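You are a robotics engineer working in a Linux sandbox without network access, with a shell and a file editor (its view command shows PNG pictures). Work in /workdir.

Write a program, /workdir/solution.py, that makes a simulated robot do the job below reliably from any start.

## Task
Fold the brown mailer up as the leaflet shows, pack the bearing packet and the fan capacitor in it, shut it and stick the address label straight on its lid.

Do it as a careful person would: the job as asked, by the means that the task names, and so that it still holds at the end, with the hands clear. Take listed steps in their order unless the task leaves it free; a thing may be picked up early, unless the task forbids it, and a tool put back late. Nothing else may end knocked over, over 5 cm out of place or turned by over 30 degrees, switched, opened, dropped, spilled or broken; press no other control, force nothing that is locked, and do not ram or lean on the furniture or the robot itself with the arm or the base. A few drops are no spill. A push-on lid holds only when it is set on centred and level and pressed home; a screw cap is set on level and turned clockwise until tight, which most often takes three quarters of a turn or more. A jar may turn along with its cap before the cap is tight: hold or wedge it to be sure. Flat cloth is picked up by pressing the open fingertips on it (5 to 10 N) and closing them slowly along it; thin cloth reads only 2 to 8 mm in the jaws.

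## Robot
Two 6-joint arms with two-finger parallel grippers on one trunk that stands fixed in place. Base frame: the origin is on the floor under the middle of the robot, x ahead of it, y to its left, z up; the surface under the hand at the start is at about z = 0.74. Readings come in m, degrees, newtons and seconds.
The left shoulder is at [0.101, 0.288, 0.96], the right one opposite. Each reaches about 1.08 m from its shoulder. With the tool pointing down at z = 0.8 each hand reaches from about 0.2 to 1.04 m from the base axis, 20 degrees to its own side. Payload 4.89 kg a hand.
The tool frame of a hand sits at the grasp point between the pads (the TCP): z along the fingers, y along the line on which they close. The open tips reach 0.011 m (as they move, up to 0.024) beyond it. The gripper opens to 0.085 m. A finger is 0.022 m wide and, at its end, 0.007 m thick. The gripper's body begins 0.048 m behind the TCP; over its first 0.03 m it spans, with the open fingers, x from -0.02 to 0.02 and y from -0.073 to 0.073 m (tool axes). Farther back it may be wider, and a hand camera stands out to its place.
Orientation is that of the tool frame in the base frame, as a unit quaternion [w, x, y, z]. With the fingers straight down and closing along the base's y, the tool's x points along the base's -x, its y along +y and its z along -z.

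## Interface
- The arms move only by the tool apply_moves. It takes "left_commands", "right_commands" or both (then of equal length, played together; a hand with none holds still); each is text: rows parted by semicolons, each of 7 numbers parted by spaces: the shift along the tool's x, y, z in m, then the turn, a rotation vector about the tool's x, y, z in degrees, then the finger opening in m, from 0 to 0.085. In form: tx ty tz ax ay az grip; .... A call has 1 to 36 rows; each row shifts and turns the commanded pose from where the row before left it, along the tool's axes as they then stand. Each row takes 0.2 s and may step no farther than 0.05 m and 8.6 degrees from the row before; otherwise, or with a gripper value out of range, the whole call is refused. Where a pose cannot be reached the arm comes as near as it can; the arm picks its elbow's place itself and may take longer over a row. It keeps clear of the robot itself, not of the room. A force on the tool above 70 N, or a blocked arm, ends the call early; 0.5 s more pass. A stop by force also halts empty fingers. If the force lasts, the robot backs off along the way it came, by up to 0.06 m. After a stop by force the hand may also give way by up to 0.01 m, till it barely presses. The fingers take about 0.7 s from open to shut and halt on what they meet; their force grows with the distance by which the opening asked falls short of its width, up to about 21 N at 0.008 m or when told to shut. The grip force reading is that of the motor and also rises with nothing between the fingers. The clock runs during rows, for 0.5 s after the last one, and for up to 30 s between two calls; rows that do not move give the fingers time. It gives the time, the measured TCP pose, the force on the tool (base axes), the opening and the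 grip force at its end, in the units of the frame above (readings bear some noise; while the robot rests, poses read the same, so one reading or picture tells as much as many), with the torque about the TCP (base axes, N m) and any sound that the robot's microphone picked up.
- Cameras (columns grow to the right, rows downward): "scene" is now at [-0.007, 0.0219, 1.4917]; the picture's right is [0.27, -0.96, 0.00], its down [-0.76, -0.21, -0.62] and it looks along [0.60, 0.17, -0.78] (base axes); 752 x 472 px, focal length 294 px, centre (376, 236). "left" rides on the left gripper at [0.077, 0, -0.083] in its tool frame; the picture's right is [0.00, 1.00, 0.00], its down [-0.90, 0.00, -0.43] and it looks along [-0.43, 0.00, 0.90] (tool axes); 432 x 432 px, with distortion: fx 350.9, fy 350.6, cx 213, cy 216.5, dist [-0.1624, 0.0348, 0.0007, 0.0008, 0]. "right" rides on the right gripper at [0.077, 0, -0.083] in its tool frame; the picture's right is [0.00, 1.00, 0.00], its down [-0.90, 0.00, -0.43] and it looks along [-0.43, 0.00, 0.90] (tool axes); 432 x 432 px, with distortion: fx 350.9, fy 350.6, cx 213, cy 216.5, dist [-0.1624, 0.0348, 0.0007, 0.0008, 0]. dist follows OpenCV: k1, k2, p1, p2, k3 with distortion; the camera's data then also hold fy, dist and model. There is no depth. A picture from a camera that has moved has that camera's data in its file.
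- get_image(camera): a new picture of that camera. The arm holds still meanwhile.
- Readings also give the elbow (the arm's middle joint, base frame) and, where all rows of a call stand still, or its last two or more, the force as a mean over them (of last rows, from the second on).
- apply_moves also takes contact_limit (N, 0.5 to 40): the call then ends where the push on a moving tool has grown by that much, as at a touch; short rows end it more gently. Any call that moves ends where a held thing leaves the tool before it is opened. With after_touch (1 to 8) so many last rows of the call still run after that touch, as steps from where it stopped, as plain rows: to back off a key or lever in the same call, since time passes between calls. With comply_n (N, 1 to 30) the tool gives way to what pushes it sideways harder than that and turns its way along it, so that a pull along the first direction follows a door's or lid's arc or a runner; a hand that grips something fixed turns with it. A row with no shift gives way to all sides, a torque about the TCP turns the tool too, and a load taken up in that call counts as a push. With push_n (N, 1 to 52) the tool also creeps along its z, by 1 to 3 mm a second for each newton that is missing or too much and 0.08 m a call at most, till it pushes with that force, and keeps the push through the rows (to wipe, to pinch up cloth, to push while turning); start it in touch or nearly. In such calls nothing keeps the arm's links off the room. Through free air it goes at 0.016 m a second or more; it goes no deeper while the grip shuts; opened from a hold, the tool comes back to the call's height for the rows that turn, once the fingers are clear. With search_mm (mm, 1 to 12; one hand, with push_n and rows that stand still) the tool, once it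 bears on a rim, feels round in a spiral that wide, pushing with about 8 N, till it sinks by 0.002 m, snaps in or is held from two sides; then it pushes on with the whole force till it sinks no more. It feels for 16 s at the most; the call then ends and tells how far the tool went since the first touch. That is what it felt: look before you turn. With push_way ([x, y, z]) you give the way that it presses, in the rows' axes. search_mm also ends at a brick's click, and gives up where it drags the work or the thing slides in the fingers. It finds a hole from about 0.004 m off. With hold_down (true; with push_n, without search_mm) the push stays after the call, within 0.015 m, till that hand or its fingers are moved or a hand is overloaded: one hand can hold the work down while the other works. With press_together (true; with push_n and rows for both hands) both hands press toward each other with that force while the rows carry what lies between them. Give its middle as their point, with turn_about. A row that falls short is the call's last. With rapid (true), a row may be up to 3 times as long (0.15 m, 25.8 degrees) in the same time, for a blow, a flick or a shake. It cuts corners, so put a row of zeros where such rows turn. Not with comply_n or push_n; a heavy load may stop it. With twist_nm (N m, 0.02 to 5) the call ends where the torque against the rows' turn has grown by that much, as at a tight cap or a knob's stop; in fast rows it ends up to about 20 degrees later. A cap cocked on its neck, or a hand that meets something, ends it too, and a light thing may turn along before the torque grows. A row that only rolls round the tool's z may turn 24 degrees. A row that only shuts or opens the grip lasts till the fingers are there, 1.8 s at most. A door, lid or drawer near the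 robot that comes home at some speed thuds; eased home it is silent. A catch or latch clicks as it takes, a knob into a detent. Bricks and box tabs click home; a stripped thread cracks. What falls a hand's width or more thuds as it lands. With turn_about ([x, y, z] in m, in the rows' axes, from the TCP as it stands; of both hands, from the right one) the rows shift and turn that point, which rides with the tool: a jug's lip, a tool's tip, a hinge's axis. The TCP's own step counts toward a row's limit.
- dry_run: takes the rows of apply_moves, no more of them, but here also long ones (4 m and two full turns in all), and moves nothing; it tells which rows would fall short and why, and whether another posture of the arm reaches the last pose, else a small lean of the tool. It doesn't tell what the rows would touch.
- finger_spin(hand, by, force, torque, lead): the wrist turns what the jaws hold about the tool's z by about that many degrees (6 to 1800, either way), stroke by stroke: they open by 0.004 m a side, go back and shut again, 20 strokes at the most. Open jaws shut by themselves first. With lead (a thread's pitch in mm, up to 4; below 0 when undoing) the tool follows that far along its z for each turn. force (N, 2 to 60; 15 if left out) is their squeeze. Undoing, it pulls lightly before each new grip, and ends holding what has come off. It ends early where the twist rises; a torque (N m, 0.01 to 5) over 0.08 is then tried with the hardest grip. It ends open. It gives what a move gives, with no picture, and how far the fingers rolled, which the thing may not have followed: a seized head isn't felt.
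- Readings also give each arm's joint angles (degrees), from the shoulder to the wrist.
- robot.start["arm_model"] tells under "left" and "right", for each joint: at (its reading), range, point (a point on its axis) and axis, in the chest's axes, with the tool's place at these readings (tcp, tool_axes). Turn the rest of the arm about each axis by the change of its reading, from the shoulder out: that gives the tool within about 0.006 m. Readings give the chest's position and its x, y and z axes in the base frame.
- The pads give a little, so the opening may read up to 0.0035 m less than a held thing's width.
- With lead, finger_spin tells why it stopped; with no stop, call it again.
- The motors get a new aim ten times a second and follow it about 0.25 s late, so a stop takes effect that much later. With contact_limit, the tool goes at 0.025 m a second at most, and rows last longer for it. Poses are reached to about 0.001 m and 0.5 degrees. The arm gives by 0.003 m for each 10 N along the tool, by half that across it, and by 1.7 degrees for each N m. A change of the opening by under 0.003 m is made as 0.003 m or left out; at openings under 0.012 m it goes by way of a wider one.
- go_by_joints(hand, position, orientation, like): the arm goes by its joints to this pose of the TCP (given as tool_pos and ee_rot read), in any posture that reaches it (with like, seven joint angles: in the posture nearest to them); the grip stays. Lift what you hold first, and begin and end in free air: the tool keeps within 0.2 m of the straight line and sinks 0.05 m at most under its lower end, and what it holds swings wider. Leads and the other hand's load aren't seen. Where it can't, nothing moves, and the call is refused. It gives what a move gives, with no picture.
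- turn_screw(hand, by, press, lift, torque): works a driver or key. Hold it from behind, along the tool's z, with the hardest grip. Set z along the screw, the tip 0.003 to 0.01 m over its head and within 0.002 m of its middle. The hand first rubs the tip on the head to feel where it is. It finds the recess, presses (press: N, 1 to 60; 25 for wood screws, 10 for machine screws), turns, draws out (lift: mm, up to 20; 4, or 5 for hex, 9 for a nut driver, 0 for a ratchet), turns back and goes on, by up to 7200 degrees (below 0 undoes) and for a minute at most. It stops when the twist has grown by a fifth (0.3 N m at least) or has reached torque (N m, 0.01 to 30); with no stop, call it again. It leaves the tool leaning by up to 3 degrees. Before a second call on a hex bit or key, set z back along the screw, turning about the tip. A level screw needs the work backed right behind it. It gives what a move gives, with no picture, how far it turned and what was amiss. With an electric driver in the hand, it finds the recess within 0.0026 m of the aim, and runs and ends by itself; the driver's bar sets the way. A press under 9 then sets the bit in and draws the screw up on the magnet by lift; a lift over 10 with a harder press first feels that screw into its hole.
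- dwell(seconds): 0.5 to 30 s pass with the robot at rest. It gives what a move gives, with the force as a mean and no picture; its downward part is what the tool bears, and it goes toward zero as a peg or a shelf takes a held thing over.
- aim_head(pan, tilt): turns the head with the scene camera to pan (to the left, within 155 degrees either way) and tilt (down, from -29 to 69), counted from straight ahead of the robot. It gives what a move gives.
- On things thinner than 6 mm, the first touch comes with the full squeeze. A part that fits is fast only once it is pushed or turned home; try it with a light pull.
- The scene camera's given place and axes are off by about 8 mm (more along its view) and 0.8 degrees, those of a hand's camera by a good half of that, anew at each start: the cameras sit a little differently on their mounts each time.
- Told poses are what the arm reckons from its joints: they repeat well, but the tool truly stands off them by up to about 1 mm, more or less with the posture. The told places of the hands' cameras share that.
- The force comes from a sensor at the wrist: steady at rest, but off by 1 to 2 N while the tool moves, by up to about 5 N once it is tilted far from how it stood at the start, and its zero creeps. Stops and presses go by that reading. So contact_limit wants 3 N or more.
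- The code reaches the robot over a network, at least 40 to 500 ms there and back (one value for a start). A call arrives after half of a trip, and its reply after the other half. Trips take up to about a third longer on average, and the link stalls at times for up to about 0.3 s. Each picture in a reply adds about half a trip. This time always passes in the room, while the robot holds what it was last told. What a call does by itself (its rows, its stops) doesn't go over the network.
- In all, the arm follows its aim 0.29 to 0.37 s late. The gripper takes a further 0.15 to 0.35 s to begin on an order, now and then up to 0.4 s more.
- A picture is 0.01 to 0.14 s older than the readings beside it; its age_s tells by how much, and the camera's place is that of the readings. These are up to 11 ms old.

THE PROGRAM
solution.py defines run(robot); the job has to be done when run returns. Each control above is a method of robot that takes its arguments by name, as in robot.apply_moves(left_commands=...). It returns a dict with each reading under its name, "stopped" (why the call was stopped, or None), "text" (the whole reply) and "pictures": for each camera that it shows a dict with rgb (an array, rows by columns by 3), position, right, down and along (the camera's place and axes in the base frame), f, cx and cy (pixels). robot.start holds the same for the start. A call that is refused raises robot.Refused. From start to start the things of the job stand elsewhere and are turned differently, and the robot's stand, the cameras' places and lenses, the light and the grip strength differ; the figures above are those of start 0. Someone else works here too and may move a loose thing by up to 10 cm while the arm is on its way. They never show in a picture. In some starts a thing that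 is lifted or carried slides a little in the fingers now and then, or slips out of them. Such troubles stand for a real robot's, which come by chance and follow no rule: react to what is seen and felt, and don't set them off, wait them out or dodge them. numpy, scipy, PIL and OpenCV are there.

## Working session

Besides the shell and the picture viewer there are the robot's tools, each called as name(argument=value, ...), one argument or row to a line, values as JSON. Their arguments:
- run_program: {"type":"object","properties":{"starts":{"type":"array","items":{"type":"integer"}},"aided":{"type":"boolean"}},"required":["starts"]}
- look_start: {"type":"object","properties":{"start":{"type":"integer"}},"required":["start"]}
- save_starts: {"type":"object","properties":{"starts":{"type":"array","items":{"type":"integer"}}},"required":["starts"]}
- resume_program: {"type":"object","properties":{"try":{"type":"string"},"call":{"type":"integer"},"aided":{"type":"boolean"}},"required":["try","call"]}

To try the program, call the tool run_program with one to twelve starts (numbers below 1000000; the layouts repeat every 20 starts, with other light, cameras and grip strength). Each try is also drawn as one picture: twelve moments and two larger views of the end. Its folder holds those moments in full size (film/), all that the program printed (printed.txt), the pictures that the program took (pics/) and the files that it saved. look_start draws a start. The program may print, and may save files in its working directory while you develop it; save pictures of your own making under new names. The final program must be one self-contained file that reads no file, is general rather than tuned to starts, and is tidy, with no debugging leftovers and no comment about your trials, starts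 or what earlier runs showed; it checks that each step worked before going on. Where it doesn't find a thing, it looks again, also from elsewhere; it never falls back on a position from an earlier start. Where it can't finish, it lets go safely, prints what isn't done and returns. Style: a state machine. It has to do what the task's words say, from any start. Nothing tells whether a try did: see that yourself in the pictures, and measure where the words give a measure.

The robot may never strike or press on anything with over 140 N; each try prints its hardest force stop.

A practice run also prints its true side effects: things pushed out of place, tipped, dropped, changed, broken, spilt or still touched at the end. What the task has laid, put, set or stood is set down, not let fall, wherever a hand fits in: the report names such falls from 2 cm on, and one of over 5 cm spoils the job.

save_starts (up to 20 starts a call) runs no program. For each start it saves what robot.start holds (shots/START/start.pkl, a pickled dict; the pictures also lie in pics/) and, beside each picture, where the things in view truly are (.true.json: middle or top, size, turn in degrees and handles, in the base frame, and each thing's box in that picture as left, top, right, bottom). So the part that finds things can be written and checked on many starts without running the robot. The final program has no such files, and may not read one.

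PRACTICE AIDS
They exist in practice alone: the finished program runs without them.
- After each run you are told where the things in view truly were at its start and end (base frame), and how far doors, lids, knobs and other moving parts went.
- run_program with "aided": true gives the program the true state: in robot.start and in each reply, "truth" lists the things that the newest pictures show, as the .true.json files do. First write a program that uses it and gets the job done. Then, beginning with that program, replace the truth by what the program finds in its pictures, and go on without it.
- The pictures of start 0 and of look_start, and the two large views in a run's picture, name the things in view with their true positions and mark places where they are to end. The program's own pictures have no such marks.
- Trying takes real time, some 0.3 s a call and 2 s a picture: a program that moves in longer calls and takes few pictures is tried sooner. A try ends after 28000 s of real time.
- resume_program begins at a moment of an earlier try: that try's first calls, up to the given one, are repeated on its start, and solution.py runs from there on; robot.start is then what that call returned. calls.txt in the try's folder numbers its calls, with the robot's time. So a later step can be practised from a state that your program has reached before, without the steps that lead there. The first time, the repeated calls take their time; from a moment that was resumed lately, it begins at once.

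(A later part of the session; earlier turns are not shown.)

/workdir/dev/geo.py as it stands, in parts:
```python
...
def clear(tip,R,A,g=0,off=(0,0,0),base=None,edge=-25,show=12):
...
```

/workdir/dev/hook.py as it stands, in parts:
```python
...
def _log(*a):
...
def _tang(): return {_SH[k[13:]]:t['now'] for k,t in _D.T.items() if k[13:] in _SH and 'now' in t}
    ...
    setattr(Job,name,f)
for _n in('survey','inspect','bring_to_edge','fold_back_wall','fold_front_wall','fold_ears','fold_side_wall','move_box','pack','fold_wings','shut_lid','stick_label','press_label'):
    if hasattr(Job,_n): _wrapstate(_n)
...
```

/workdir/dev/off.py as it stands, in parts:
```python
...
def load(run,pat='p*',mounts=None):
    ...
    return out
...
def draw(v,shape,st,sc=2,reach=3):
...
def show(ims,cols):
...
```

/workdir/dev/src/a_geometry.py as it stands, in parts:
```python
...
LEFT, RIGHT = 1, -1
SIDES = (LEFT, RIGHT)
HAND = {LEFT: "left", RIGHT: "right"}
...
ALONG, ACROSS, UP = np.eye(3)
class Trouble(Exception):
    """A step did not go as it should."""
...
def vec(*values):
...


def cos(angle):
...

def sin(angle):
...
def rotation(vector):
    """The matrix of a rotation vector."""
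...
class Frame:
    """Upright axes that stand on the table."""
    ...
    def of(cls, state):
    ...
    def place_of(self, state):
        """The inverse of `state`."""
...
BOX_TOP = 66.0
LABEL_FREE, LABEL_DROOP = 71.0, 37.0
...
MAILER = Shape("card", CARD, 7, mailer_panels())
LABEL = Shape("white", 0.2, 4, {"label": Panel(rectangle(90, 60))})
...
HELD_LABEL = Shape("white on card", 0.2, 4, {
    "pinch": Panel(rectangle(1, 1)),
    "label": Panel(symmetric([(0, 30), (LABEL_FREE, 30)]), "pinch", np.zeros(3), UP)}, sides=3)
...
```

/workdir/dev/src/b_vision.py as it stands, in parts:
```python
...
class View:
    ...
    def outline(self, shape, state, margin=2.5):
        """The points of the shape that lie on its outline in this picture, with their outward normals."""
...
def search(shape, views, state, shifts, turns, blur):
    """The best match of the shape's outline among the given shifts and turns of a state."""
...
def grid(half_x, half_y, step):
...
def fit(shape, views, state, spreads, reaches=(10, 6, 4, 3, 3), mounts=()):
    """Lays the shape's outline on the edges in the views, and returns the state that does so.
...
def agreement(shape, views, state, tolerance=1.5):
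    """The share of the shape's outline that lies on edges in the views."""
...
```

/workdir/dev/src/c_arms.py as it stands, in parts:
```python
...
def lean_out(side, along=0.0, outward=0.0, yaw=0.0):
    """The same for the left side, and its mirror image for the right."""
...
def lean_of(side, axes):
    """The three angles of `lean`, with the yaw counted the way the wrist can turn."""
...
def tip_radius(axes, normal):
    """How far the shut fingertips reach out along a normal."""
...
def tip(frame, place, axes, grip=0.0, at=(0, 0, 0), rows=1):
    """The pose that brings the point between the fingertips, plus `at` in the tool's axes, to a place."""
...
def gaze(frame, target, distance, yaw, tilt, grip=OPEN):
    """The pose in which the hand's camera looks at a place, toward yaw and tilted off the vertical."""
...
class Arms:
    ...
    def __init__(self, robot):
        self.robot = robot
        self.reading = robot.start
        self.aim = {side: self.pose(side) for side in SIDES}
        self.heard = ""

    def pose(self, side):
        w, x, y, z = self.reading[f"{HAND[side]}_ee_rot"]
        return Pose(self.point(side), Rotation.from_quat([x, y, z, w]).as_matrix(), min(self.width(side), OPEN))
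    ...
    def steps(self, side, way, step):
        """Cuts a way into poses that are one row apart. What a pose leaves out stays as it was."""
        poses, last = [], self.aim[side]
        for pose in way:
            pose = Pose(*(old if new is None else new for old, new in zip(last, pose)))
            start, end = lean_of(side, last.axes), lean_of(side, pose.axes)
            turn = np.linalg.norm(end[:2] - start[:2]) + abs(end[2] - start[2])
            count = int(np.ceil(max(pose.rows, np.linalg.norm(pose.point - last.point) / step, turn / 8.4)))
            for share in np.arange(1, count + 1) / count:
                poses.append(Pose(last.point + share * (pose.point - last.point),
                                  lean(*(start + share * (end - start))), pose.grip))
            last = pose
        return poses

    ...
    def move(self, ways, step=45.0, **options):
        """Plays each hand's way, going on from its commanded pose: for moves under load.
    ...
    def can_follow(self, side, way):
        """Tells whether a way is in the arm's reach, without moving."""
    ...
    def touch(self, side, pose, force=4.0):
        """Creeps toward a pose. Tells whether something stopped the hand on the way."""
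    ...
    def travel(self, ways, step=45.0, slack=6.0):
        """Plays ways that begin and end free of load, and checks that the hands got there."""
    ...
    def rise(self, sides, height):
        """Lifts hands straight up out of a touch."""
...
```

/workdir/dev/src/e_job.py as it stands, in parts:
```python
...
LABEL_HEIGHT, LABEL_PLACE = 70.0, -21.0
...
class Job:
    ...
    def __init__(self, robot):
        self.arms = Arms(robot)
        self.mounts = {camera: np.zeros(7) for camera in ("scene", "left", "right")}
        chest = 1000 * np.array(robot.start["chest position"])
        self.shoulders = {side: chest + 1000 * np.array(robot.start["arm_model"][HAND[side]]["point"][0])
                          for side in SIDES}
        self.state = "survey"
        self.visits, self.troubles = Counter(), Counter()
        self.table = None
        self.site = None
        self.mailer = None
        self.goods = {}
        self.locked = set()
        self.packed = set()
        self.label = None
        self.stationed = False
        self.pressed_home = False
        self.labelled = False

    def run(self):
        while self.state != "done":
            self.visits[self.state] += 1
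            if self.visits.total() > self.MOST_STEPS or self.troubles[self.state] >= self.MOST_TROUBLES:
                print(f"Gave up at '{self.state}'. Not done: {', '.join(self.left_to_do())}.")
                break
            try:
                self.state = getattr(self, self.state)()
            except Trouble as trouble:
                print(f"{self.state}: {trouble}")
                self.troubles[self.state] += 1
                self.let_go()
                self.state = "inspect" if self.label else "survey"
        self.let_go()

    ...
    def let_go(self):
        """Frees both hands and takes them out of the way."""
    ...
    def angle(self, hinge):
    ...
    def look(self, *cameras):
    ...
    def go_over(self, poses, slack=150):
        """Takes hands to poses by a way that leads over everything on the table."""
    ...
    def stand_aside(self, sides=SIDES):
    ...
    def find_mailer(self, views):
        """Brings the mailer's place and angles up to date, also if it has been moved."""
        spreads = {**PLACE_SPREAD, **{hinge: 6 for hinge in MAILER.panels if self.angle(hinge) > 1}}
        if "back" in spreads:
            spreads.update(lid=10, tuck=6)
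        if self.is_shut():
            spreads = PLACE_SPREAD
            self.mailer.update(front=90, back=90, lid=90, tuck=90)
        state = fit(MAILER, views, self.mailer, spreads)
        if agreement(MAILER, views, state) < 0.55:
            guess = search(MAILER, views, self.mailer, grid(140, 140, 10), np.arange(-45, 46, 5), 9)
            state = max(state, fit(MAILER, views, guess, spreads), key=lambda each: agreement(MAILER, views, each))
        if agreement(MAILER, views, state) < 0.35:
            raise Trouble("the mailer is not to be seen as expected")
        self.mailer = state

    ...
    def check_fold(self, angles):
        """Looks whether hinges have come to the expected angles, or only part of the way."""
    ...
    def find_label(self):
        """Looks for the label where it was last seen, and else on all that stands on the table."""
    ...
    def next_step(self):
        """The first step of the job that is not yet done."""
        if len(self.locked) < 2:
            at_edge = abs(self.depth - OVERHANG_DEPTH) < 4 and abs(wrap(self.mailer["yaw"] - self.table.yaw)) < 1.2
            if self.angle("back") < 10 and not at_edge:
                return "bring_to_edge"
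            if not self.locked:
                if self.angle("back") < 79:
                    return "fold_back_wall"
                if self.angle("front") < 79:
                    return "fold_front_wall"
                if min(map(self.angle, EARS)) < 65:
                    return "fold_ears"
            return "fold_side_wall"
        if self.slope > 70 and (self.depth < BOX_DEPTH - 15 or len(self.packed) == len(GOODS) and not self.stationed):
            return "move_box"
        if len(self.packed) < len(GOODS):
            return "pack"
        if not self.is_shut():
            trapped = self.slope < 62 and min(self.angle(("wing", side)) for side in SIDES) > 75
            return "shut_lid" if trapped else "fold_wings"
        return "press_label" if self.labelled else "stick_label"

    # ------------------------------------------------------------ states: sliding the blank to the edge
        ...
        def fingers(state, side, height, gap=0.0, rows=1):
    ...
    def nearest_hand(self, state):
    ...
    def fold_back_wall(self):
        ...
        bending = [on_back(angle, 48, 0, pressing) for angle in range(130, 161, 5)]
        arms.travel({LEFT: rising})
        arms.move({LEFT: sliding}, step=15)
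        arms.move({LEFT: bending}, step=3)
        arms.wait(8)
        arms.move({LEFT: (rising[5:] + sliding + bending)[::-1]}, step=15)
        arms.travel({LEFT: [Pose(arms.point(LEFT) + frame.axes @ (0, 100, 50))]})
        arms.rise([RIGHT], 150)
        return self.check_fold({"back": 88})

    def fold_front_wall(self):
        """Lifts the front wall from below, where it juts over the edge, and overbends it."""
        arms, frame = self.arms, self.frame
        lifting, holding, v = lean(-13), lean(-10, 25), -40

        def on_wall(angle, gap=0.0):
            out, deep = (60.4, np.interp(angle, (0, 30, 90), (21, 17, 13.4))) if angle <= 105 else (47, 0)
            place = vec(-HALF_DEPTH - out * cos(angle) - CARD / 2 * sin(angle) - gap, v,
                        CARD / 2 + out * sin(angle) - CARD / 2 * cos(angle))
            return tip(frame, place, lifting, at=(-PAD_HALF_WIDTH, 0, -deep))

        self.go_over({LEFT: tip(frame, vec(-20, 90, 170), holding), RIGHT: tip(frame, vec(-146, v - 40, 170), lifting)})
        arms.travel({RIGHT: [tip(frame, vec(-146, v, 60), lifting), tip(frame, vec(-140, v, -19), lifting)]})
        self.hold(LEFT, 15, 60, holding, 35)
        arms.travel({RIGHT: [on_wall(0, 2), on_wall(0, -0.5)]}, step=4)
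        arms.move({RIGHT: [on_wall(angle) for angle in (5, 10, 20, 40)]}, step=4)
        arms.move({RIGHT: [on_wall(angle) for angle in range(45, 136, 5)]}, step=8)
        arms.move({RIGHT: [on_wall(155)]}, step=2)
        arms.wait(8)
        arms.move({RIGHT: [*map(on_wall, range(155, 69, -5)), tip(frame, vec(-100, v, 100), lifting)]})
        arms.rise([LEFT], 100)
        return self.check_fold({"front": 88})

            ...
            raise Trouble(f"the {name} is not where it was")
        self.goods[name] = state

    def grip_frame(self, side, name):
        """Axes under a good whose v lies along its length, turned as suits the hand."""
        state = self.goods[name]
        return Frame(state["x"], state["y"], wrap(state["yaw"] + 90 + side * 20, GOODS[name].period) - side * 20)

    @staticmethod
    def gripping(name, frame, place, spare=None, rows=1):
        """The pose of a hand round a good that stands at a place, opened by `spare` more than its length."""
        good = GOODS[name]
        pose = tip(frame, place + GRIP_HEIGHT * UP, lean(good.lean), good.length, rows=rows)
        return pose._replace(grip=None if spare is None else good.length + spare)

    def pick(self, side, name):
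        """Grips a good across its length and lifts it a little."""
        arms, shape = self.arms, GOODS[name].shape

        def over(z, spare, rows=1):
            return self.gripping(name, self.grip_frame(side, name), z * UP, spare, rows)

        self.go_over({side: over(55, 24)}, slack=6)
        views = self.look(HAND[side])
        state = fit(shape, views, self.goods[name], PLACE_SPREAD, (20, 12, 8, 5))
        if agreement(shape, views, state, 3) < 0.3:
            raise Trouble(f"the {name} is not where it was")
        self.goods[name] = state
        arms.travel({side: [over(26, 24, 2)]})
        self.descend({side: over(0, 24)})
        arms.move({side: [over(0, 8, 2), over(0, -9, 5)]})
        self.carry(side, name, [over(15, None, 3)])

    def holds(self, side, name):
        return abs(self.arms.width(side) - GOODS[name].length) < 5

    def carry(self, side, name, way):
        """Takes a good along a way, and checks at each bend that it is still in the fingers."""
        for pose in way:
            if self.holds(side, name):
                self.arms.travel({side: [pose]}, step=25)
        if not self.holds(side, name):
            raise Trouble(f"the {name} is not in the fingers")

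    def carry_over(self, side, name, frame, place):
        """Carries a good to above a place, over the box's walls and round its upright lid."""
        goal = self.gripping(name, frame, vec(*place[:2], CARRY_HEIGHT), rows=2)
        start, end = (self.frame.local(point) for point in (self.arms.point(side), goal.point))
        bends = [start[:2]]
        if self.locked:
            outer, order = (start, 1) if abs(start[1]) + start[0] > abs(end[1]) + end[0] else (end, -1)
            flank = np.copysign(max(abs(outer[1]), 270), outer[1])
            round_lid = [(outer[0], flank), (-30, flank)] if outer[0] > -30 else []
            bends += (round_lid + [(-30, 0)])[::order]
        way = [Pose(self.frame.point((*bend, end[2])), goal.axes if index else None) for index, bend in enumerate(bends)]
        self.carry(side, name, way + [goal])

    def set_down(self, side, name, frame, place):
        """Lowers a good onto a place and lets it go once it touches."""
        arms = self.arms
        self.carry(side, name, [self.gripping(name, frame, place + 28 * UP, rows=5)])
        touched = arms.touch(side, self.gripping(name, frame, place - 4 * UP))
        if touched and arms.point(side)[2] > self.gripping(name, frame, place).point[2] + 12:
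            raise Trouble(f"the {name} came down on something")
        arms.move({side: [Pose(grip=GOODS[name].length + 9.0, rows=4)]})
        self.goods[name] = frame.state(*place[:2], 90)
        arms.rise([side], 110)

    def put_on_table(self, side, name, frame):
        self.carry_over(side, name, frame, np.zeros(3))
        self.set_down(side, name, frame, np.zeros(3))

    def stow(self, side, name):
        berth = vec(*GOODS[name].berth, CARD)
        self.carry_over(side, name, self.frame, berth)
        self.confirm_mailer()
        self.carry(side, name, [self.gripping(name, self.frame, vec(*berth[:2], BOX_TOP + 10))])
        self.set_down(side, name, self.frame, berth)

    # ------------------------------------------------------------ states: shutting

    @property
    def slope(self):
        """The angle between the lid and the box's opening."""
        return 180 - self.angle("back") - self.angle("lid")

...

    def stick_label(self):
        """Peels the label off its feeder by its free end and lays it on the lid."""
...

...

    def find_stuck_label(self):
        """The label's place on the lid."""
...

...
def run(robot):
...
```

resume_program(
  try="047_start3",
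  call=380,
  aided=true,
)

```text
start 3: the program ran to its end; ended at 1013 s after 83 calls; force stops 0; side effects: spares label is still touched; picture: runs/050_start3/film.png
truly, at the start (base frame, m): brown mailer middle [0.717, 0.12, 0.741], turned -171.0 degrees; bearing packet middle [0.726, 0.363, 0.749], turned 16.0 degrees; brown mailer inside top [0.718, 0.116, 0.743], turned -171.0 degrees; fan capacitor middle [0.606, 0.441, 0.749], turned -56.0 degrees; address label middle [0.562, -0.246, 0.81], turned -69.0 degrees; label feeder middle [0.613, -0.227, 0.792], turned -69.0 degrees; brown mailer right lid wing middle [0.638, -0.081, 0.741], turned to 0.0 degrees (shut 90.0, open 0.0); brown mailer right back ear middle [0.611, 0.009, 0.741], turned to 0.0 degrees (shut 90.0, open 0.0); brown mailer lid middle [0.747, -0.062, 0.741], turned to -0.0 degrees (shut 90.0, open 0.0); brown mailer tuck flap middle [0.761, -0.149, 0.741], turned to -0.0 degrees (shut 90.0, open 0.0); brown mailer right front ear middle [0.582, 0.19, 0.741], turned to -0.0 degrees (shut 90.0, open 0.0); brown mailer back wall middle [0.732, 0.028, 0.741], turned to -0.0 degrees (shut 90.0, open 0.0); brown mailer front wall middle [0.702, 0.211, 0.741], turned to 0.0 degrees (shut 90.0, open 0.0); brown mailer right outer wall middle [0.589, 0.098, 0.741], turned to 0.0 degrees (shut 90.0, open 0.0); brown mailer right wall top middle [0.555, 0.093, 0.741], turned to 0.0 degrees (shut 90.0, open 0.0); brown mailer right inner wall middle [0.521, 0.087, 0.741], turned to 0.0 degrees (shut 90.0, open 0.0)
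truly, at the end (base frame, m): address label middle [0.472, -0.48, 0.993], turned 92.0 degrees; brown mailer left wall top middle [0.551, 0.181, 0.805], turned to 81.7 degrees (shut 90.0, open 0.0); label feeder middle [0.613, -0.227, 0.792], turned -69.0 degrees; brown mailer left outer wall middle [0.551, 0.185, 0.773], turned to 89.6 degrees (shut 90.0, open 0.0); brown mailer left inner wall middle [0.551, 0.177, 0.774], turned to 97.6 degrees (shut 90.0, open 0.0); brown mailer left lid wing middle [0.551, 0.173, 0.779], turned to 89.0 degrees (shut 90.0, open 0.0)
truly, parts that move: brown mailer right lid wing turns from 90 (shut) to 0 (open) degrees: 0 at the start, 0 to 95.3 on the way, 89 at the end; brown mailer right back ear turns from 90 (shut) to 0 (open) degrees: 0 at the start, -35.7 to 142.7 on the way, 89.6 at the end; brown mailer lid turns from 90 (shut) to 0 (open) degrees: -0 at the start, -0.3 to 91 on the way, 91 at the end; brown mailer tuck flap turns from 90 (shut) to 0 (open) degrees: -0 at the start, -0 to 106.1 on the way, 88.6 at the end; brown mailer right front ear turns from 90 (shut) to 0 (open) degrees: -0 at the start, -39.7 to 143.4 on the way, 89.5 at the end; brown mailer back wall turns from 90 (shut) to 0 (open) degrees: -0 at the start, -0.5 to 150.1 on the way, 91.2 at the end; brown mailer front wall turns from 90 (shut) to 0 (open) degrees: 0 at the start, -1.9 to 149.6 on the way, 89.2 at the end; brown mailer right outer wall turns from 90 (shut) to 0 (open) degrees: 0 at the start, -0.2 to 90.4 on the way, 89.6 at the end
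stick_label: the mailer is not to be seen as expected
stick_label: the label is not to be seen
stick_label: the label is not to be seen
stick_label: the label is not to be seen
stick_label: the label is not to be seen
Gave up at 'stick_label'. Not done: labelling.
```

```bash
cd /workdir; dev/l 'SEEN|TROUBLE|END|lay_label|held|peel' | head -42 | cut -c1-170
```

```text
== 050_start3
   SEEN find_label address label 560.8,-245.8,20.4 err -1.2,0.2,-0.6
#386 [879] peel_label:1522 r:-74.9,-362.1,129.8 F=-1,-0,3 w=33.9
#388 [882] peel_label:1525 r:-18.6,-339.8,75.5 F=-1,-0,3 w=33.9
#389 [886] peel_label:1526 r:-18.0,-339.7,77.7 F=-0,-0,7 | label@563,-246,78,-69,0
#390 [892] peel_label:1527 r:-48.1,-350.6,160.3 F=-1,0,2 | label@528,-259,142,-69,37
#391 [895] look_at_held_label:1534 l:15.1,-14.7,274.1 F=-0,1,-1 w=85.0 r:-15.7,-20.5,129.9 F=-1,0,3 | label@560,63,111,-89,37
   SEEN agree=0.23 depth=97.9 y=84 yaw=0.2 err -1.5,-1.5,0.2 Li=95/98 eLF=81/90 eLB=84/90 wL=85/89 Rt=87/83 Ri=99/96 eRF=87/90 eRB=87/90
TROUBLE stick_label the mailer is not to be seen as expected
   SEEN agree=0.83 depth=97.2 y=84 yaw=0.7 err -2.2,-1.7,0.7 Li=95/98 eLF=81/90 eLB=84/90 wL=85/89 Rt=87/83 Ri=99/96 eRF=87/90 eRB=87/90
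   SEEN agree=0.94 depth=99.8 y=84 yaw=-0.1 err 0.4,-2.0,-0.1 Li=95/98 eLF=81/90 eLB=84/90 wL=85/89 Rt=87/83 Ri=99/96 eRF=87/90 eRB=87/90
   SEEN find_label address label 560.8,-245.8,20.4 err 45.8,-60.8,19.4
TROUBLE stick_label the label is not to be seen
   SEEN agree=0.81 depth=97.1 y=85 yaw=0.6 err -2.3,-1.5,0.6 Li=95/98 eLF=81/90 eLB=84/90 wL=85/89 Rt=87/83 Ri=99/96 eRF=87/90 eRB=87/90
   SEEN agree=0.95 depth=99.7 y=84 yaw=-0.1 err 0.3,-2.0,-0.1 Li=95/98 eLF=81/90 eLB=84/90 wL=85/89 Rt=87/83 Ri=99/96 eRF=87/90 eRB=87/90
   SEEN find_label address label 560.8,-245.8,20.4 err 44.8,-60.8,20.4
TROUBLE stick_label the label is not to be seen
   SEEN agree=0.82 depth=97.1 y=84 yaw=0.6 err -2.3,-1.8,0.6 Li=95/98 eLF=81/90 eLB=84/90 wL=85/89 Rt=87/83 Ri=99/96 eRF=87/90 eRB=87/90
   SEEN agree=0.95 depth=99.8 y=84 yaw=-0.1 err 0.3,-2.1,-0.1 Li=95/98 eLF=81/90 eLB=84/90 wL=85/89 Rt=87/83 Ri=99/96 eRF=87/90 eRB=87/90
   SEEN find_label address label 560.8,-245.8,20.4 err 43.8,-59.8,20.4
TROUBLE stick_label the label is not to be seen
   SEEN agree=0.82 depth=97.3 y=84 yaw=0.6 err -2.1,-1.5,0.6 Li=95/98 eLF=81/90 eLB=84/90 wL=85/89 Rt=87/83 Ri=99/96 eRF=87/90 eRB=87/90
   SEEN agree=0.95 depth=99.8 y=84 yaw=-0.1 err 0.4,-2.0,-0.1 Li=95/98 eLF=81/90 eLB=84/90 wL=85/89 Rt=87/83 Ri=99/96 eRF=87/90 eRB=87/90
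   SEEN find_label address label 560.8,-245.8,20.4 err 43.8,-60.8,20.4
TROUBLE stick_label the label is not to be seen
   SEEN agree=0.82 depth=97.4 y=84 yaw=0.6 err -2.0,-1.6,0.6 Li=95/98 eLF=81/90 eLB=84/90 wL=85/89 Rt=87/83 Ri=99/96 eRF=87/90 eRB=87/90
END stick_label {'survey': 1, 'bring_to_edge': 4, 'inspect': 9, 'fold_back_wall': 1, 'fold_front_wall': 2, 'fold_ears': 2, 'fold_side_wall': 3, 'move_box': 2, 'pack': 3, 
```

```bash
cd /workdir; ls runs | tail -3; cat > /tmp/t5.py <<'E'
exec(open('/workdir/dev/off.py').read())
vs=load('050','p039[23]')
d=pickle.load(open(glob.glob('/workdir/runs/050_start3/state_0380*')[0],'rb'))[0]
st=d['mailer']
for v in vs: print(v.name,agreement(MAILER,[v],st),agreement(MAILER,[v],st,2.5),len(v.outline(MAILER,st).pixels))
show([draw(v,MAILER,st,2)[:800,-1100:-100 if v.name=='scene' else None] for v in vs],2)
E
python3 /tmp/t5.py; ls dev/v.png; grep -v ' pic ' runs/047_start3/log.txt | sed -n '/fold_side_wall call 188/,/fold_side_wall call 235/p' | cut -c1-200
```

```text
048_start2
049_start2
050_start3
left 0.51875 0.875 160
scene 0.11278195488721804 0.12531328320802004 399
dev/v.png
STATE fold_side_wall call 188
#189 [445] fold_side_wall:1219 l:-51.5,250.9,139.4 F=-2,-1,-0 r:-15.6,-69.5,170.5 F=0,-1,0
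#190 [448] hold:1077 r:2.5,-30.6,18.2 F=-0,-0,0
#191 [449] hold:1078 r:2.3,-29.8,5.1 F=0,-1,1
#192 [451] hold:1079 r:2.4,-29.6,4.6 F=-4,-6,30
#193 [454] fold_side_wall:1222 l:-52.5,224.1,-28.6 F=-1,0,-1 r:2.5,-29.5,4.6 F=-4,-6,29
#194 [459] fold_side_wall:1223 l:-0.4,116.3,110.2 F=-2,0,-0 r:2.7,-29.4,4.6 F=-4,-6,30 | eLF=88 Lo=81 Lt=5 Li=4 eLB=88
#195 [461] fold_side_wall:1224 l:-0.1,137.5,96.1 F=-1,0,0 w=60.0 r:2.7,-29.3,4.6 F=-4,-5,29 | Lo=83
#196 [466] fold_side_wall:1225 l:-0.7,80.5,63.9 F=0,-1,3 w=60.3 r:2.8,-29.2,4.6 F=-3,-5,30 | eLF=90 Lo=90 Lt=70 Li=13 eLB=90
#197 [468] fold_side_wall:1226 l:-0.3,73.4,54.1 F=0,-2,1 w=55.7 r:2.9,-29.2,4.6 F=-3,-5,29 STOP stopped in row 6 (left hand): the held thing left the tool; the comman | Lt=84
#198 [469] fold_side_wall:1226 l:-0.3,73.5,54.1 F=0,-1,1 w=55.7 r:2.9,-29.2,4.6 F=-3,-5,29
#199 [472] fold_side_wall:1232 l:0.3,78.6,41.1 F=1,-0,0 w=43.5 r:2.9,-29.1,4.6 F=-3,-5,30 STOP stopped in row 8 (left hand): the held thing left the tool; the comman | Lt=93 Li=28
#200 [474] fold_side_wall:1232 l:0.1,78.7,40.6 F=1,1,3 w=43.5 r:2.9,-29.1,4.6 F=-3,-5,29
#201 [476] fold_side_wall:1232 l:0.0,86.3,28.9 F=-1,2,-0 w=28.7 r:3.0,-29.1,4.6 F=-3,-5,29 | B=86 Lt=96 Li=54
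#202 [480] fold_side_wall:1232 l:-0.2,87.0,15.6 F=-1,-1,2 w=28.1 r:3.0,-29.1,4.6 F=-2,-5,28 | Lt=98 Li=61
#203 [484] fold_side_wall:1232 l:0.2,95.1,18.1 F=2,-3,-5 w=11.9 r:3.1,-29.0,4.4 F=-3,-4,29 | Lt=70 Li=107
#204 [487] fold_side_wall:1232 l:0.1,95.5,15.5 F=-1,-0,8 w=11.3 r:3.1,-28.9,4.4 F=-2,-4,29
#205 [490] fold_side_wall:1232 l:0.0,95.7,19.0 F=-0,1,7 w=10.7 r:3.1,-28.9,4.4 F=-2,-4,29 | Li=109
#206 [494] fold_side_wall:1232 l:-0.0,95.4,11.2 F=0,-0,3 w=10.7 r:3.2,-28.8,4.4 F=-2,-4,29
#207 [496] fold_side_wall:1238 l:-0.1,95.2,11.6 F=-0,0,-1 w=29.9 r:3.2,-28.8,4.4 F=-2,-4,29
#208 [498] fold_side_wall:1239 l:0.3,95.6,141.7 F=-0,-0,-0 w=29.9 r:3.2,-29.8,119.9 F=-0,-1,-1
#209 [502] view_mailer:868 l:14.6,168.4,313.3 F=-1,-0,-0 w=84.7 r:14.6,-169.8,313.7 F=0,-1,-0 w=85.0
   SEEN agree=0.66 depth=23.5 y=187 yaw=0.4 err -0.7,-0.7,0.4 lid=-2/1 Lt=85/70 Li=95/109 eLF=84/90 eLB=84/90 wL=0/8 eRB=85/82
STATE fold_side_wall call 212
#213 [508] fold_side_wall:1219 l:-52.6,250.0,140.4 F=-2,-1,-0 r:-15.9,-70.9,170.5 F=0,-1,-0
#214 [510] hold:1077 r:2.8,-29.7,16.8 F=0,-1,0
#215 [512] hold:1078 r:1.8,-29.9,5.3 F=0,-0,0
#216 [513] hold:1079 r:2.1,-30.0,4.6 F=-4,-6,29
#217 [516] fold_side_wall:1222 l:-52.4,224.5,-29.3 F=-1,1,-0 r:2.1,-29.9,4.6 F=-4,-6,29
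#218 [521] fold_side_wall:1223 l:0.7,116.9,109.1 F=-2,0,-0 r:2.3,-29.8,4.6 F=-4,-6,29
#219 [524] fold_side_wall:1224 l:0.1,137.5,95.0 F=-1,-1,-0 w=60.9 r:2.3,-29.7,4.6 F=-4,-5,29
#220 [528] fold_side_wall:1225 l:-0.2,80.3,62.4 F=-0,0,-1 w=60.9 r:2.4,-29.5,4.6 F=-4,-5,29
#221 [530] fold_side_wall:1226 l:-0.2,74.2,52.6 F=1,0,-1 w=56.0 r:2.5,-29.4,4.6 F=-3,-5,28 | Lo=88 Lt=57 Li=65
#222 [533] fold_side_wall:1232 l:-0.1,78.8,38.6 F=-1,1,0 w=44.4 r:2.5,-29.5,4.6 F=-3,-5,28 | Lt=60 Li=67
#223 [535] fold_side_wall:1232 l:0.2,86.7,29.1 F=1,1,2 w=27.5 r:2.6,-29.5,4.6 F=-3,-5,28 | Lo=90 Lt=73 Li=80
#224 [539] fold_side_wall:1232 l:-0.3,87.1,14.5 F=0,1,3 w=27.5 r:2.5,-29.2,4.5 F=-3,-5,29 | Lt=77 Li=84
#225 [541] fold_side_wall:1232 l:0.0,93.5,17.5 F=-0,1,-1 w=14.5 r:2.6,-29.2,4.5 F=-3,-5,29 STOP stopped in row 8 (left hand): the held thing left the tool; the comman | Li=103
#226 [543] fold_side_wall:1232 l:-0.1,95.3,20.2 F=-1,2,-2 w=10.7 r:2.6,-29.2,4.5 F=-2,-5,29
#227 [546] fold_side_wall:1232 l:-0.1,95.8,13.8 F=-1,-0,-0 w=10.4 r:2.7,-29.2,4.5 F=-2,-4,28 | Li=101
#228 [550] fold_side_wall:1232 l:0.3,96.2,17.6 F=1,0,2 w=9.6 r:2.7,-29.0,4.5 F=-2,-4,28 STOP stopped in row 12 (left hand): the held thing left the tool; the comma HEARD click, click | B=88 F=88 Lt=81
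#229 [551] fold_side_wall:1232 l:0.1,96.2,17.4 F=1,1,1 w=9.6 r:2.7,-29.0,4.5 F=-2,-4,28
#230 [553] fold_side_wall:1238 l:-0.4,95.8,17.7 F=0,0,-1 w=29.6 r:2.8,-29.0,4.5 F=-2,-4,28
#231 [554] fold_side_wall:1239 l:-0.7,95.3,147.6 F=-0,0,-1 w=29.6 r:2.4,-29.3,119.6 F=0,-1,-0
#232 [559] view_mailer:868 l:14.6,169.1,314.0 F=-0,-1,-0 w=85.0 r:15.2,-168.7,314.1 F=0,-0,-1 w=84.7
   SEEN agree=0.66 depth=24.4 y=188 yaw=0.3 err 0.2,0.0,0.3 Lt=85/81 Li=95/98 eLF=85/90 eLB=83/90 wL=0/8 eRB=86/82
STATE fold_side_wall call 235
```

View /workdir/dev/v.png

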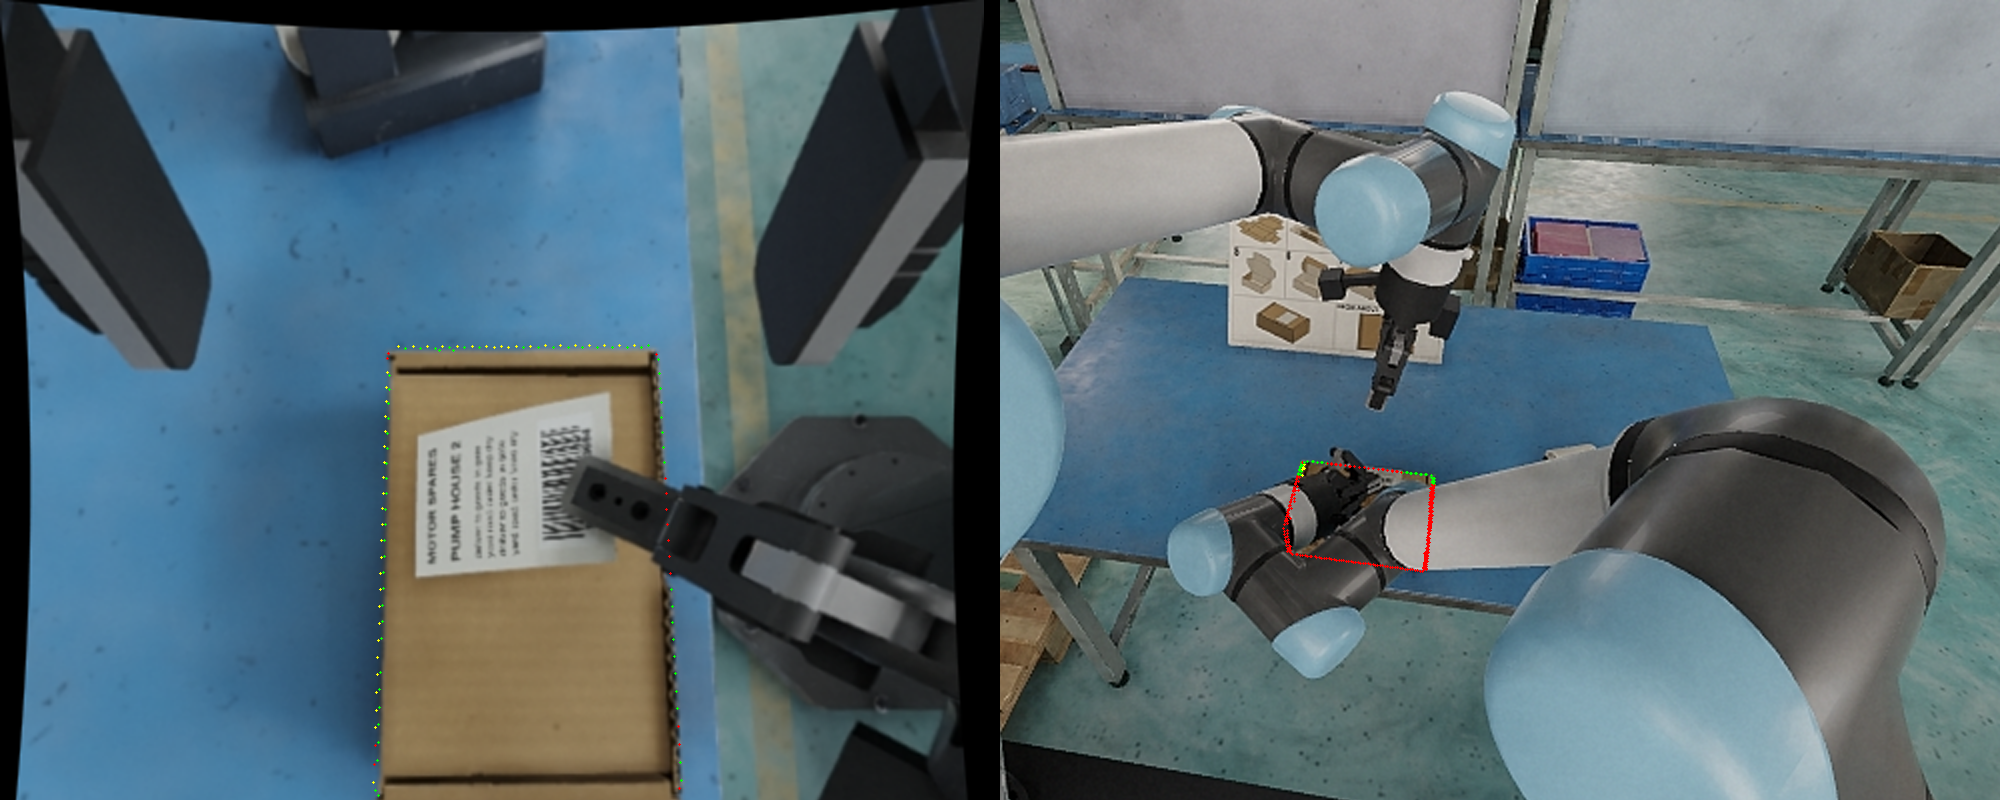

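```bash
cd /workdir; python3 - <<'E'
p='dev/src/c_arms.py';s=open(p).read()
s=s.replace('''        self.heard = ""

    def pose''','''        self.heard = ""
        self.kept_shut = set()

    def pose''')
s=s.replace('''            start, end = lean_of(side, last.axes), lean_of(side, pose.axes)
''','''            if side in self.kept_shut:
                pose = pose._replace(grip=0.0)
            start, end = lean_of(side, last.axes), lean_of(side, pose.axes)
''')
open(p,'w').write(s)
p='dev/src/e_job.py';s=open(p).read()
s=s.replace('''for hinge in MAILER.panels if self.angle(hinge) > 1}}''','''for hinge in MAILER.panels if abs(self.angle(hinge)) > 1}}''')
s=s.replace('''        state = fit(MAILER, views, self.mailer, spreads)
        if agreement(MAILER, views, state) < 0.55:
            guess = search(MAILER, views, self.mailer, grid(140, 140, 10), np.arange(-45, 46, 5), 9)
            state = max(state, fit(MAILER, views, guess, spreads), key=lambda each: agreement(MAILER, views, each))
        if agreement(MAILER, views, state) < 0.35:
            raise Trouble("the mailer is not to be seen as expected")
''','''        state = fit(MAILER, views, self.mailer, spreads)
        if agreement(MAILER, views, state) < 0.55:
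            guess = search(MAILER, views, self.mailer, grid(140, 140, 10), np.arange(-45, 46, 5), 9)
            state = max(state, fit(MAILER, views, guess, spreads), key=lambda each: agreement(MAILER, views, each))
        if max(agreement(MAILER, [view], state, 2.5) for view in views) < 0.45:
            raise Trouble("the mailer is not to be seen as expected")
''')
s=s.replace('''        return self.check_fold({"back": 88})''','''        return self.check_fold({"back": 88, ("wing", LEFT): 8, **{("back ear", side): -16 for side in SIDES}})''')
s=s.replace('''        return self.check_fold({"front": 88})''','''        return self.check_fold({"front": 88, **{("front ear", side): -18 for side in SIDES}})''')
s=s.replace('''        self.pressed_home = False
''','''        self.pressed_home = False
        self.label_grip = None
''')
s=s.replace('''        self.let_go()

    def left_to_do''','''        self.arms.kept_shut.clear()
        self.let_go()

    def left_to_do''')
s=s.replace('''        return "press_label" if self.labelled else "stick_label"
''','''        if not self.labelled:
            return "lay_label" if self.label_grip else "peel_label"
        return "press_label"
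''')
a=s.index('    def stick_label(self');b=s.index('    def find_stuck_label')
s=s[:a]+'''    @staticmethod
    def pinching(side, turn):
        """The axes of a hand with one finger above the label's end and one below, turned in the label's plane."""
        return rotation(vec(sin(30), 0, cos(30)) * turn) @ lean_out(side, -60, 0, -90)

    def peel_label(self):
        """Peels the label off its feeder by its free end, from straight ahead if the arm has room for that."""
        self.find_label()
        arms, frame, side = self.arms, Frame.of(self.label), self.nearest_hand(self.label)

        def at(u, z, grip, rows=1):
            return tip(frame, vec(u, 0, z), self.pinching(side, turn), grip, rows=rows)

        for turn in side * vec(0, 15, 28, -28):
            if arms.can_follow(side, [at(-100, 200, 34), at(-100, 120, 34), at(-70, 70, 34), at(-29, 75, 34)]):
                break
        self.go_over({side: at(-90, 130, 34)}, slack=6)
        if agreement(LABEL, self.look(HAND[side]), self.label, 4) < 0.3:
            raise Trouble("the label has been moved")
        arms.travel({side: [at(-62, 75, 34, 3), at(-29, 75, 34, 8)]})
        arms.move({side: [at(-29, 75, grip, 2) for grip in (28, 22, 16, 10, 0, 0, 0)]})
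        self.label_grip = side, turn
        arms.kept_shut.add(side)
        arms.move({side: [at(-29, 84, 0, 5), at(-35, 112, 0, 10), at(-60, 160, 0, 8)]})
        return "lay_label"

    def look_at_held_label(self, side, turn):
        """Holds the label over the lid. Tells the hand's turn that sets it straight, and its shift in the fingers."""
        for yaw, tilt in ((90, 12), (120, 30), (90, 45)):
            frame, pinch = self.frame, vec(-15, LABEL_PLACE, 130)
            self.go_over({side: tip(frame, pinch, self.pinching(side, turn)),
                          -side: gaze(frame, vec(15, LABEL_PLACE, 110), 280, side * yaw, tilt)})
            views = self.look(HAND[-side])
            hanging = {**frame.state(*pinch[:2]), "z": pinch[2], "pitch": LABEL_DROOP}
            state = search(HELD_LABEL, views, hanging, grid(20, 20, 4), (0,), 4)
            state = fit(HELD_LABEL, views, state, {"x": 10, "y": 10, "pitch": 5, "label": 10}, (20, 12, 8, 5, 4, 3))
            if agreement(HELD_LABEL, views, state, 2.5) > 0.45:
                self.find_mailer(views)
                u, v, _ = frame.place_of(state) - pinch * (1, 1, 0)
                return turn - state["label"], rotation(-UP * state["label"]) @ vec(u / cos(LABEL_DROOP), v, 0)
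        self.release_label()
        raise Trouble("the label is not in the fingers")

    def release_label(self):
        self.label_grip = None
        self.arms.kept_shut.clear()

    def lay_label(self):
        """Sets the label's far end on the lid, pins it with the other hand and draws the fingers off it."""
        side = self.label_grip[0]
        turn, shift = self.look_at_held_label(*self.label_grip)
        arms, frame = self.arms, self.frame
        pressing, free = lean_out(-side, 15, 15, -90), LABEL_FREE - 1 + shift[0]

        def at(z, grip=0.0, back=0.0, rows=3):
            z += 0.1 * abs(turn)
            u = 45 - np.sqrt(free ** 2 - min(z - BOX_TOP, 0.75 * free) ** 2) - back
            return tip(frame, vec(u, LABEL_PLACE - shift[1], z), self.pinching(side, turn), grip, rows=rows)

        def on_lid(z):
            return tip(frame, vec(25, LABEL_PLACE, z + tip_radius(pressing, UP)), pressing)

        arms.travel({side: [at(z) for z in (130, 120, 110, 100, 90, 80, 75)]})
        arms.travel({-side: [tip(frame, vec(50, LABEL_PLACE - side * 30, 170), pressing), on_lid(BOX_TOP + 8)]})
        arms.touch(-side, on_lid(BOX_TOP - 8))
        self.release_label()
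        self.labelled = True
        arms.move({side: [at(78, 8, 0, 4), at(78, 8, 12, 4), at(78, 8, 30, 6), at(100, 8, 70, 6)]})
        arms.rise([-side], 30)
        self.stand_aside([side])
        return "press_label"

'''+s[b:]
s=s.replace('''        self.arms.kept_shut.clear()
        self.let_go()

    def left_to_do''','''        self.release_label()
        self.let_go()

    def left_to_do''')
open(p,'w').write(s)
p='dev/hook.py';s=open(p).read()
s=s.replace("'stick_label',","'peel_label','lay_label',")
open(p,'w').write(s)
E
cat > dev/x.py <<'E'
CALL=380
def experiment(j):
    j.state='peel_label';j.run();_log('END',j.state,dict(j.troubles))
E
dev/mk runs/047_start3/state_0380_stick_label.pk dev/x.py
```

```text
(no output)
```

resume_program(
  try="047_start3",
  call=380,
  aided=true,
)

```text
start 3: the program ran to its end; ended at 1007 s after 65 calls; force stops 0; side effects: none; picture: runs/051_start3/film.png
truly, at the start (base frame, m): brown mailer middle [0.717, 0.12, 0.741], turned -171.0 degrees; bearing packet middle [0.726, 0.363, 0.749], turned 16.0 degrees; brown mailer inside top [0.718, 0.116, 0.743], turned -171.0 degrees; fan capacitor middle [0.606, 0.441, 0.749], turned -56.0 degrees; address label middle [0.562, -0.246, 0.81], turned -69.0 degrees; label feeder middle [0.613, -0.227, 0.792], turned -69.0 degrees; brown mailer right lid wing middle [0.638, -0.081, 0.741], turned to 0.0 degrees (shut 90.0, open 0.0); brown mailer right back ear middle [0.611, 0.009, 0.741], turned to 0.0 degrees (shut 90.0, open 0.0); brown mailer lid middle [0.747, -0.062, 0.741], turned to -0.0 degrees (shut 90.0, open 0.0); brown mailer tuck flap middle [0.761, -0.149, 0.741], turned to -0.0 degrees (shut 90.0, open 0.0); brown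 mailer right front ear middle [0.582, 0.19, 0.741], turned to -0.0 degrees (shut 90.0, open 0.0); brown mailer back wall middle [0.732, 0.028, 0.741], turned to -0.0 degrees (shut 90.0, open 0.0); brown mailer front wall middle [0.702, 0.211, 0.741], turned to 0.0 degrees (shut 90.0, open 0.0); brown mailer right outer wall middle [0.589, 0.098, 0.741], turned to 0.0 degrees (shut 90.0, open 0.0); brown mailer right wall top middle [0.555, 0.093, 0.741], turned to 0.0 degrees (shut 90.0, open 0.0); brown mailer right inner wall middle [0.521, 0.087, 0.741], turned to 0.0 degrees (shut 90.0, open 0.0)
truly, at the end (base frame, m): address label middle [0.55, 0.062, 0.804], turned -90.0 degrees; brown mailer left wall top middle [0.551, 0.181, 0.805], turned to 81.7 degrees (shut 90.0, open 0.0); label feeder middle [0.613, -0.227, 0.792], turned -69.0 degrees; brown mailer left outer wall middle [0.551, 0.184, 0.773], turned to 89.6 degrees (shut 90.0, open 0.0); brown mailer left inner wall middle [0.551, 0.177, 0.774], turned to 97.7 degrees (shut 90.0, open 0.0); brown mailer left lid wing middle [0.552, 0.173, 0.779], turned to 89.0 degrees (shut 90.0, open 0.0)
truly, parts that move: brown mailer right lid wing turns from 90 (shut) to 0 (open) degrees: 0 at the start, 0 to 89 on the way, 89 at the end; brown mailer right back ear turns from 90 (shut) to 0 (open) degrees: 0 at the start, 0 to 0 on the way, 0 at the end; brown mailer lid turns from 90 (shut) to 0 (open) degrees: -0 at the start, -0 to 91.2 on the way, 91.2 at the end; brown mailer tuck flap turns from 90 (shut) to 0 (open) degrees: -0 at the start, -0 to 88.6 on the way, 88.4 at the end; brown mailer right front ear turns from 90 (shut) to 0 (open) degrees: -0 at the start, -0 to -0 on the way,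 -0 at the end; brown mailer back wall turns from 90 (shut) to 0 (open) degrees: -0 at the start, -0 to 91.2 on the way, 91 at the end; brown mailer front wall turns from 90 (shut) to 0 (open) degrees: 0 at the start, 0 to 89.3 on the way, 89.3 at the end; brown mailer right outer wall turns from 90 (shut) to 0 (open) degrees: 0 at the start, 0 to 89.6 on the way, 89.6 at the end
```

```bash
cd /workdir; dev/l 'SEEN [hs]|TROUBLE|END|lay_label|held|peel' | head -42 | cut -c1-170
```

```text
== 051_start3
STATE peel_label call 380
#386 [879] peel_label:1522 r:-76.6,-362.4,129.9 F=-1,-0,3 w=33.9
#388 [882] peel_label:1525 r:-17.4,-339.9,75.2 F=-1,-0,3 w=33.9
#389 [886] peel_label:1526 r:-16.9,-338.7,76.9 F=3,-0,8 | label@563,-246,78,-69,0
#390 [892] peel_label:1529 r:-46.5,-350.9,159.8 F=-0,0,3 | label@528,-260,142,-70,37
STATE lay_label call 390
#391 [895] look_at_held_label:1536 l:14.6,-15.0,274.0 F=1,1,-1 w=85.0 r:-15.6,-20.8,131.1 F=-1,0,3 | label@559,62,113,-90,37
   SEEN held label (np.float64(-27.52210985464834), array([3.51259973, 0.53626329, 0.        ]))
#393 [900] lay_label:1568 r:-27.3,-22.1,77.6 F=-1,-0,4 | label@552,62,75,-90,10
#394 [903] lay_label:1569 l:25.4,-21.2,78.9 F=-1,-0,0
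#395 [906] lay_label:1570 l:25.6,-20.7,68.5 F=0,-1,1 STOP stopped in row 14 (left hand): the force on the tool changed by as muc | label@552,62,75,-90,12
#396 [911] lay_label:1573 r:-88.4,-22.1,102.5 F=-1,-0,2 w=8.1 | label@550,62,64,-90,2
#397 [912] lay_label:1574 l:25.2,-20.7,98.3 F=-1,-1,-0
   SEEN stuck label -0.7,-23.4,0.4 true -2.0,-24.0,0.0
   SEEN stuck label -0.9,-23.2,0.7 true -2.0,-24.0,0.0
END done {}
```

```bash
cd /workdir; cat > dev/x.py <<'E'
CALL=202
def experiment(j):
    arms,frame,side=j.arms,j.frame,LEFT
    def astride(grip, z, tilt=0, rows=4):
        return tip(frame, vec(0, side * 100.2, z), lean_out(side, 0, tilt), grip, (0, side * grip / 2, 0), rows)
    arms.heard=''
    for way in (((20,18),(14,20),(10,21)),((10,18),(10,14)),((14,12),),((6,14),),((6,17),),((10,17),),((10,12),),((14,12),(0,14),(0,17)),((0,12),),((10,12),),((10,8),)):
        arms.move({side:[astride(*p) for p in way]})
        _log(way,arms.reading['left_gripper_force'],{k:v for k,v in _tang().items() if k in('Lo','Lt','Li','eLF','eLB','B','F')})
        if arms.heard.count('click')>=2: break
E
dev/mk runs/047_start3/state_0188_fold_side_wall.pk dev/x.py; grep -h "gripper_force" runs/047_start3/texts.txt | awk '{print $2}' | sort -n | tail -2
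```

```text
31.7
32.2
```

resume_program(
  try="047_start3",
  call=202,
  aided=true,
)

```text
start 3: the program ran to its end; ended at 506 s after 11 calls; force stops 0; side effects: spares box is still touched; spares box left side is still touched; picture: runs/052_start3/film.png
truly, at the start (base frame, m): brown mailer middle [0.717, 0.12, 0.741], turned -171.0 degrees; bearing packet middle [0.726, 0.363, 0.749], turned 16.0 degrees; brown mailer inside top [0.718, 0.116, 0.743], turned -171.0 degrees; fan capacitor middle [0.606, 0.441, 0.749], turned -56.0 degrees; address label middle [0.562, -0.246, 0.81], turned -69.0 degrees; label feeder middle [0.613, -0.227, 0.792], turned -69.0 degrees; brown mailer right lid wing middle [0.638, -0.081, 0.741], turned to 0.0 degrees (shut 90.0, open 0.0); brown mailer right back ear middle [0.611, 0.009, 0.741], turned to 0.0 degrees (shut 90.0, open 0.0); brown mailer lid middle [0.747, -0.062, 0.741], turned to -0.0 degrees (shut 90.0, open 0.0); brown mailer tuck flap middle [0.761, -0.149, 0.741], turned to -0.0 degrees (shut 90.0, open 0.0); brown mailer right front ear middle [0.582, 0.19, 0.741], turned to -0.0 degrees (shut 90.0, open 0.0); brown mailer back wall middle [0.732, 0.028, 0.741], turned to -0.0 degrees (shut 90.0, open 0.0); brown mailer front wall middle [0.702, 0.211, 0.741], turned to 0.0 degrees (shut 90.0, open 0.0); brown mailer right outer wall middle [0.589, 0.098, 0.741], turned to 0.0 degrees (shut 90.0, open 0.0); brown mailer right wall top middle [0.555, 0.093, 0.741], turned to 0.0 degrees (shut 90.0, open 0.0); brown mailer right inner wall middle [0.521, 0.087, 0.741], turned to 0.0 degrees (shut 90.0, open 0.0)
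truly, at the end (base frame, m): brown mailer middle [0.476, 0.189, 0.741], turned -89.0 degrees; bearing packet middle [0.724, 0.536, 0.749], turned 0.0 degrees; brown mailer inside top [0.48, 0.189, 0.743], turned -89.0 degrees; fan capacitor middle [0.595, 0.536, 0.749], turned -90.0 degrees; brown mailer left inner wall middle [0.474, 0.28, 0.775], turned to 100.9 degrees (shut 90.0, open 0.0); brown mailer left outer wall middle [0.474, 0.287, 0.773], turned to 89.7 degrees (shut 90.0, open 0.0); brown mailer left wall top middle [0.474, 0.284, 0.805], turned to 78.3 degrees (shut 90.0, open 0.0); brown mailer left front ear middle [0.438, 0.283, 0.774], turned to 89.5 degrees (shut 90.0, open 0.0); brown mailer left back ear middle [0.511, 0.284, 0.774], turned to 89.5 degrees (shut 90.0, open 0.0); brown mailer front wall middle [0.412, 0.187, 0.773], turned to 85.9 degrees (shut 90.0, open 0.0); brown mailer right front ear middle [0.441, 0.09, 0.774], turned to 82.9 degrees (shut 90.0, open 0.0); brown mailer back wall middle [0.54, 0.19, 0.773], turned to 85.9 degrees (shut 90.0, open 0.0); brown mailer right back ear middle [0.514, 0.091, 0.774], turned to 82.5 degrees (shut 90.0, open 0.0); brown mailer right outer wall middle [0.478, 0.059, 0.742], turned to 0.4 degrees (shut 90.0, open 0.0); brown mailer lid middle [0.545, 0.19, 0.864], turned to 0.9 degrees (shut 90.0, open 0.0); brown mailer right wall top middle [0.479, 0.024, 0.742], turned to 1.0 degrees (shut 90.0, open 0.0)
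truly, parts that move: brown mailer right lid wing turns from 90 (shut) to 0 (open) degrees: 0 at the start, 0 to 0.1 on the way, 0.1 at the end; brown mailer right back ear turns from 90 (shut) to 0 (open) degrees: 0 at the start, -35.7 to 142.7 on the way, 82.5 at the end; brown mailer lid turns from 90 (shut) to 0 (open) degrees: -0 at the start, -0 to 6.3 on the way, 0.9 at the end; brown mailer tuck flap turns from 90 (shut) to 0 (open) degrees: -0 at the start, -0 to -0 on the way, 0 at the end; brown mailer right front ear turns from 90 (shut) to 0 (open) degrees: -0 at the start, -39.7 to 143.4 on the way, 82.9 at the end; brown mailer back wall turns from 90 (shut) to 0 (open) degrees: -0 at the start, -0.5 to 150.1 on the way, 85.9 at the end; brown mailer front wall turns from 90 (shut) to 0 (open) degrees: 0 at the start, -1.9 to 149.6 on the way, 85.9 at the end; brown mailer right outer wall turns from 90 (shut) to 0 (open) degrees: 0 at the start, -0.2 to 0.9 on the way, 0.4 at the end
```

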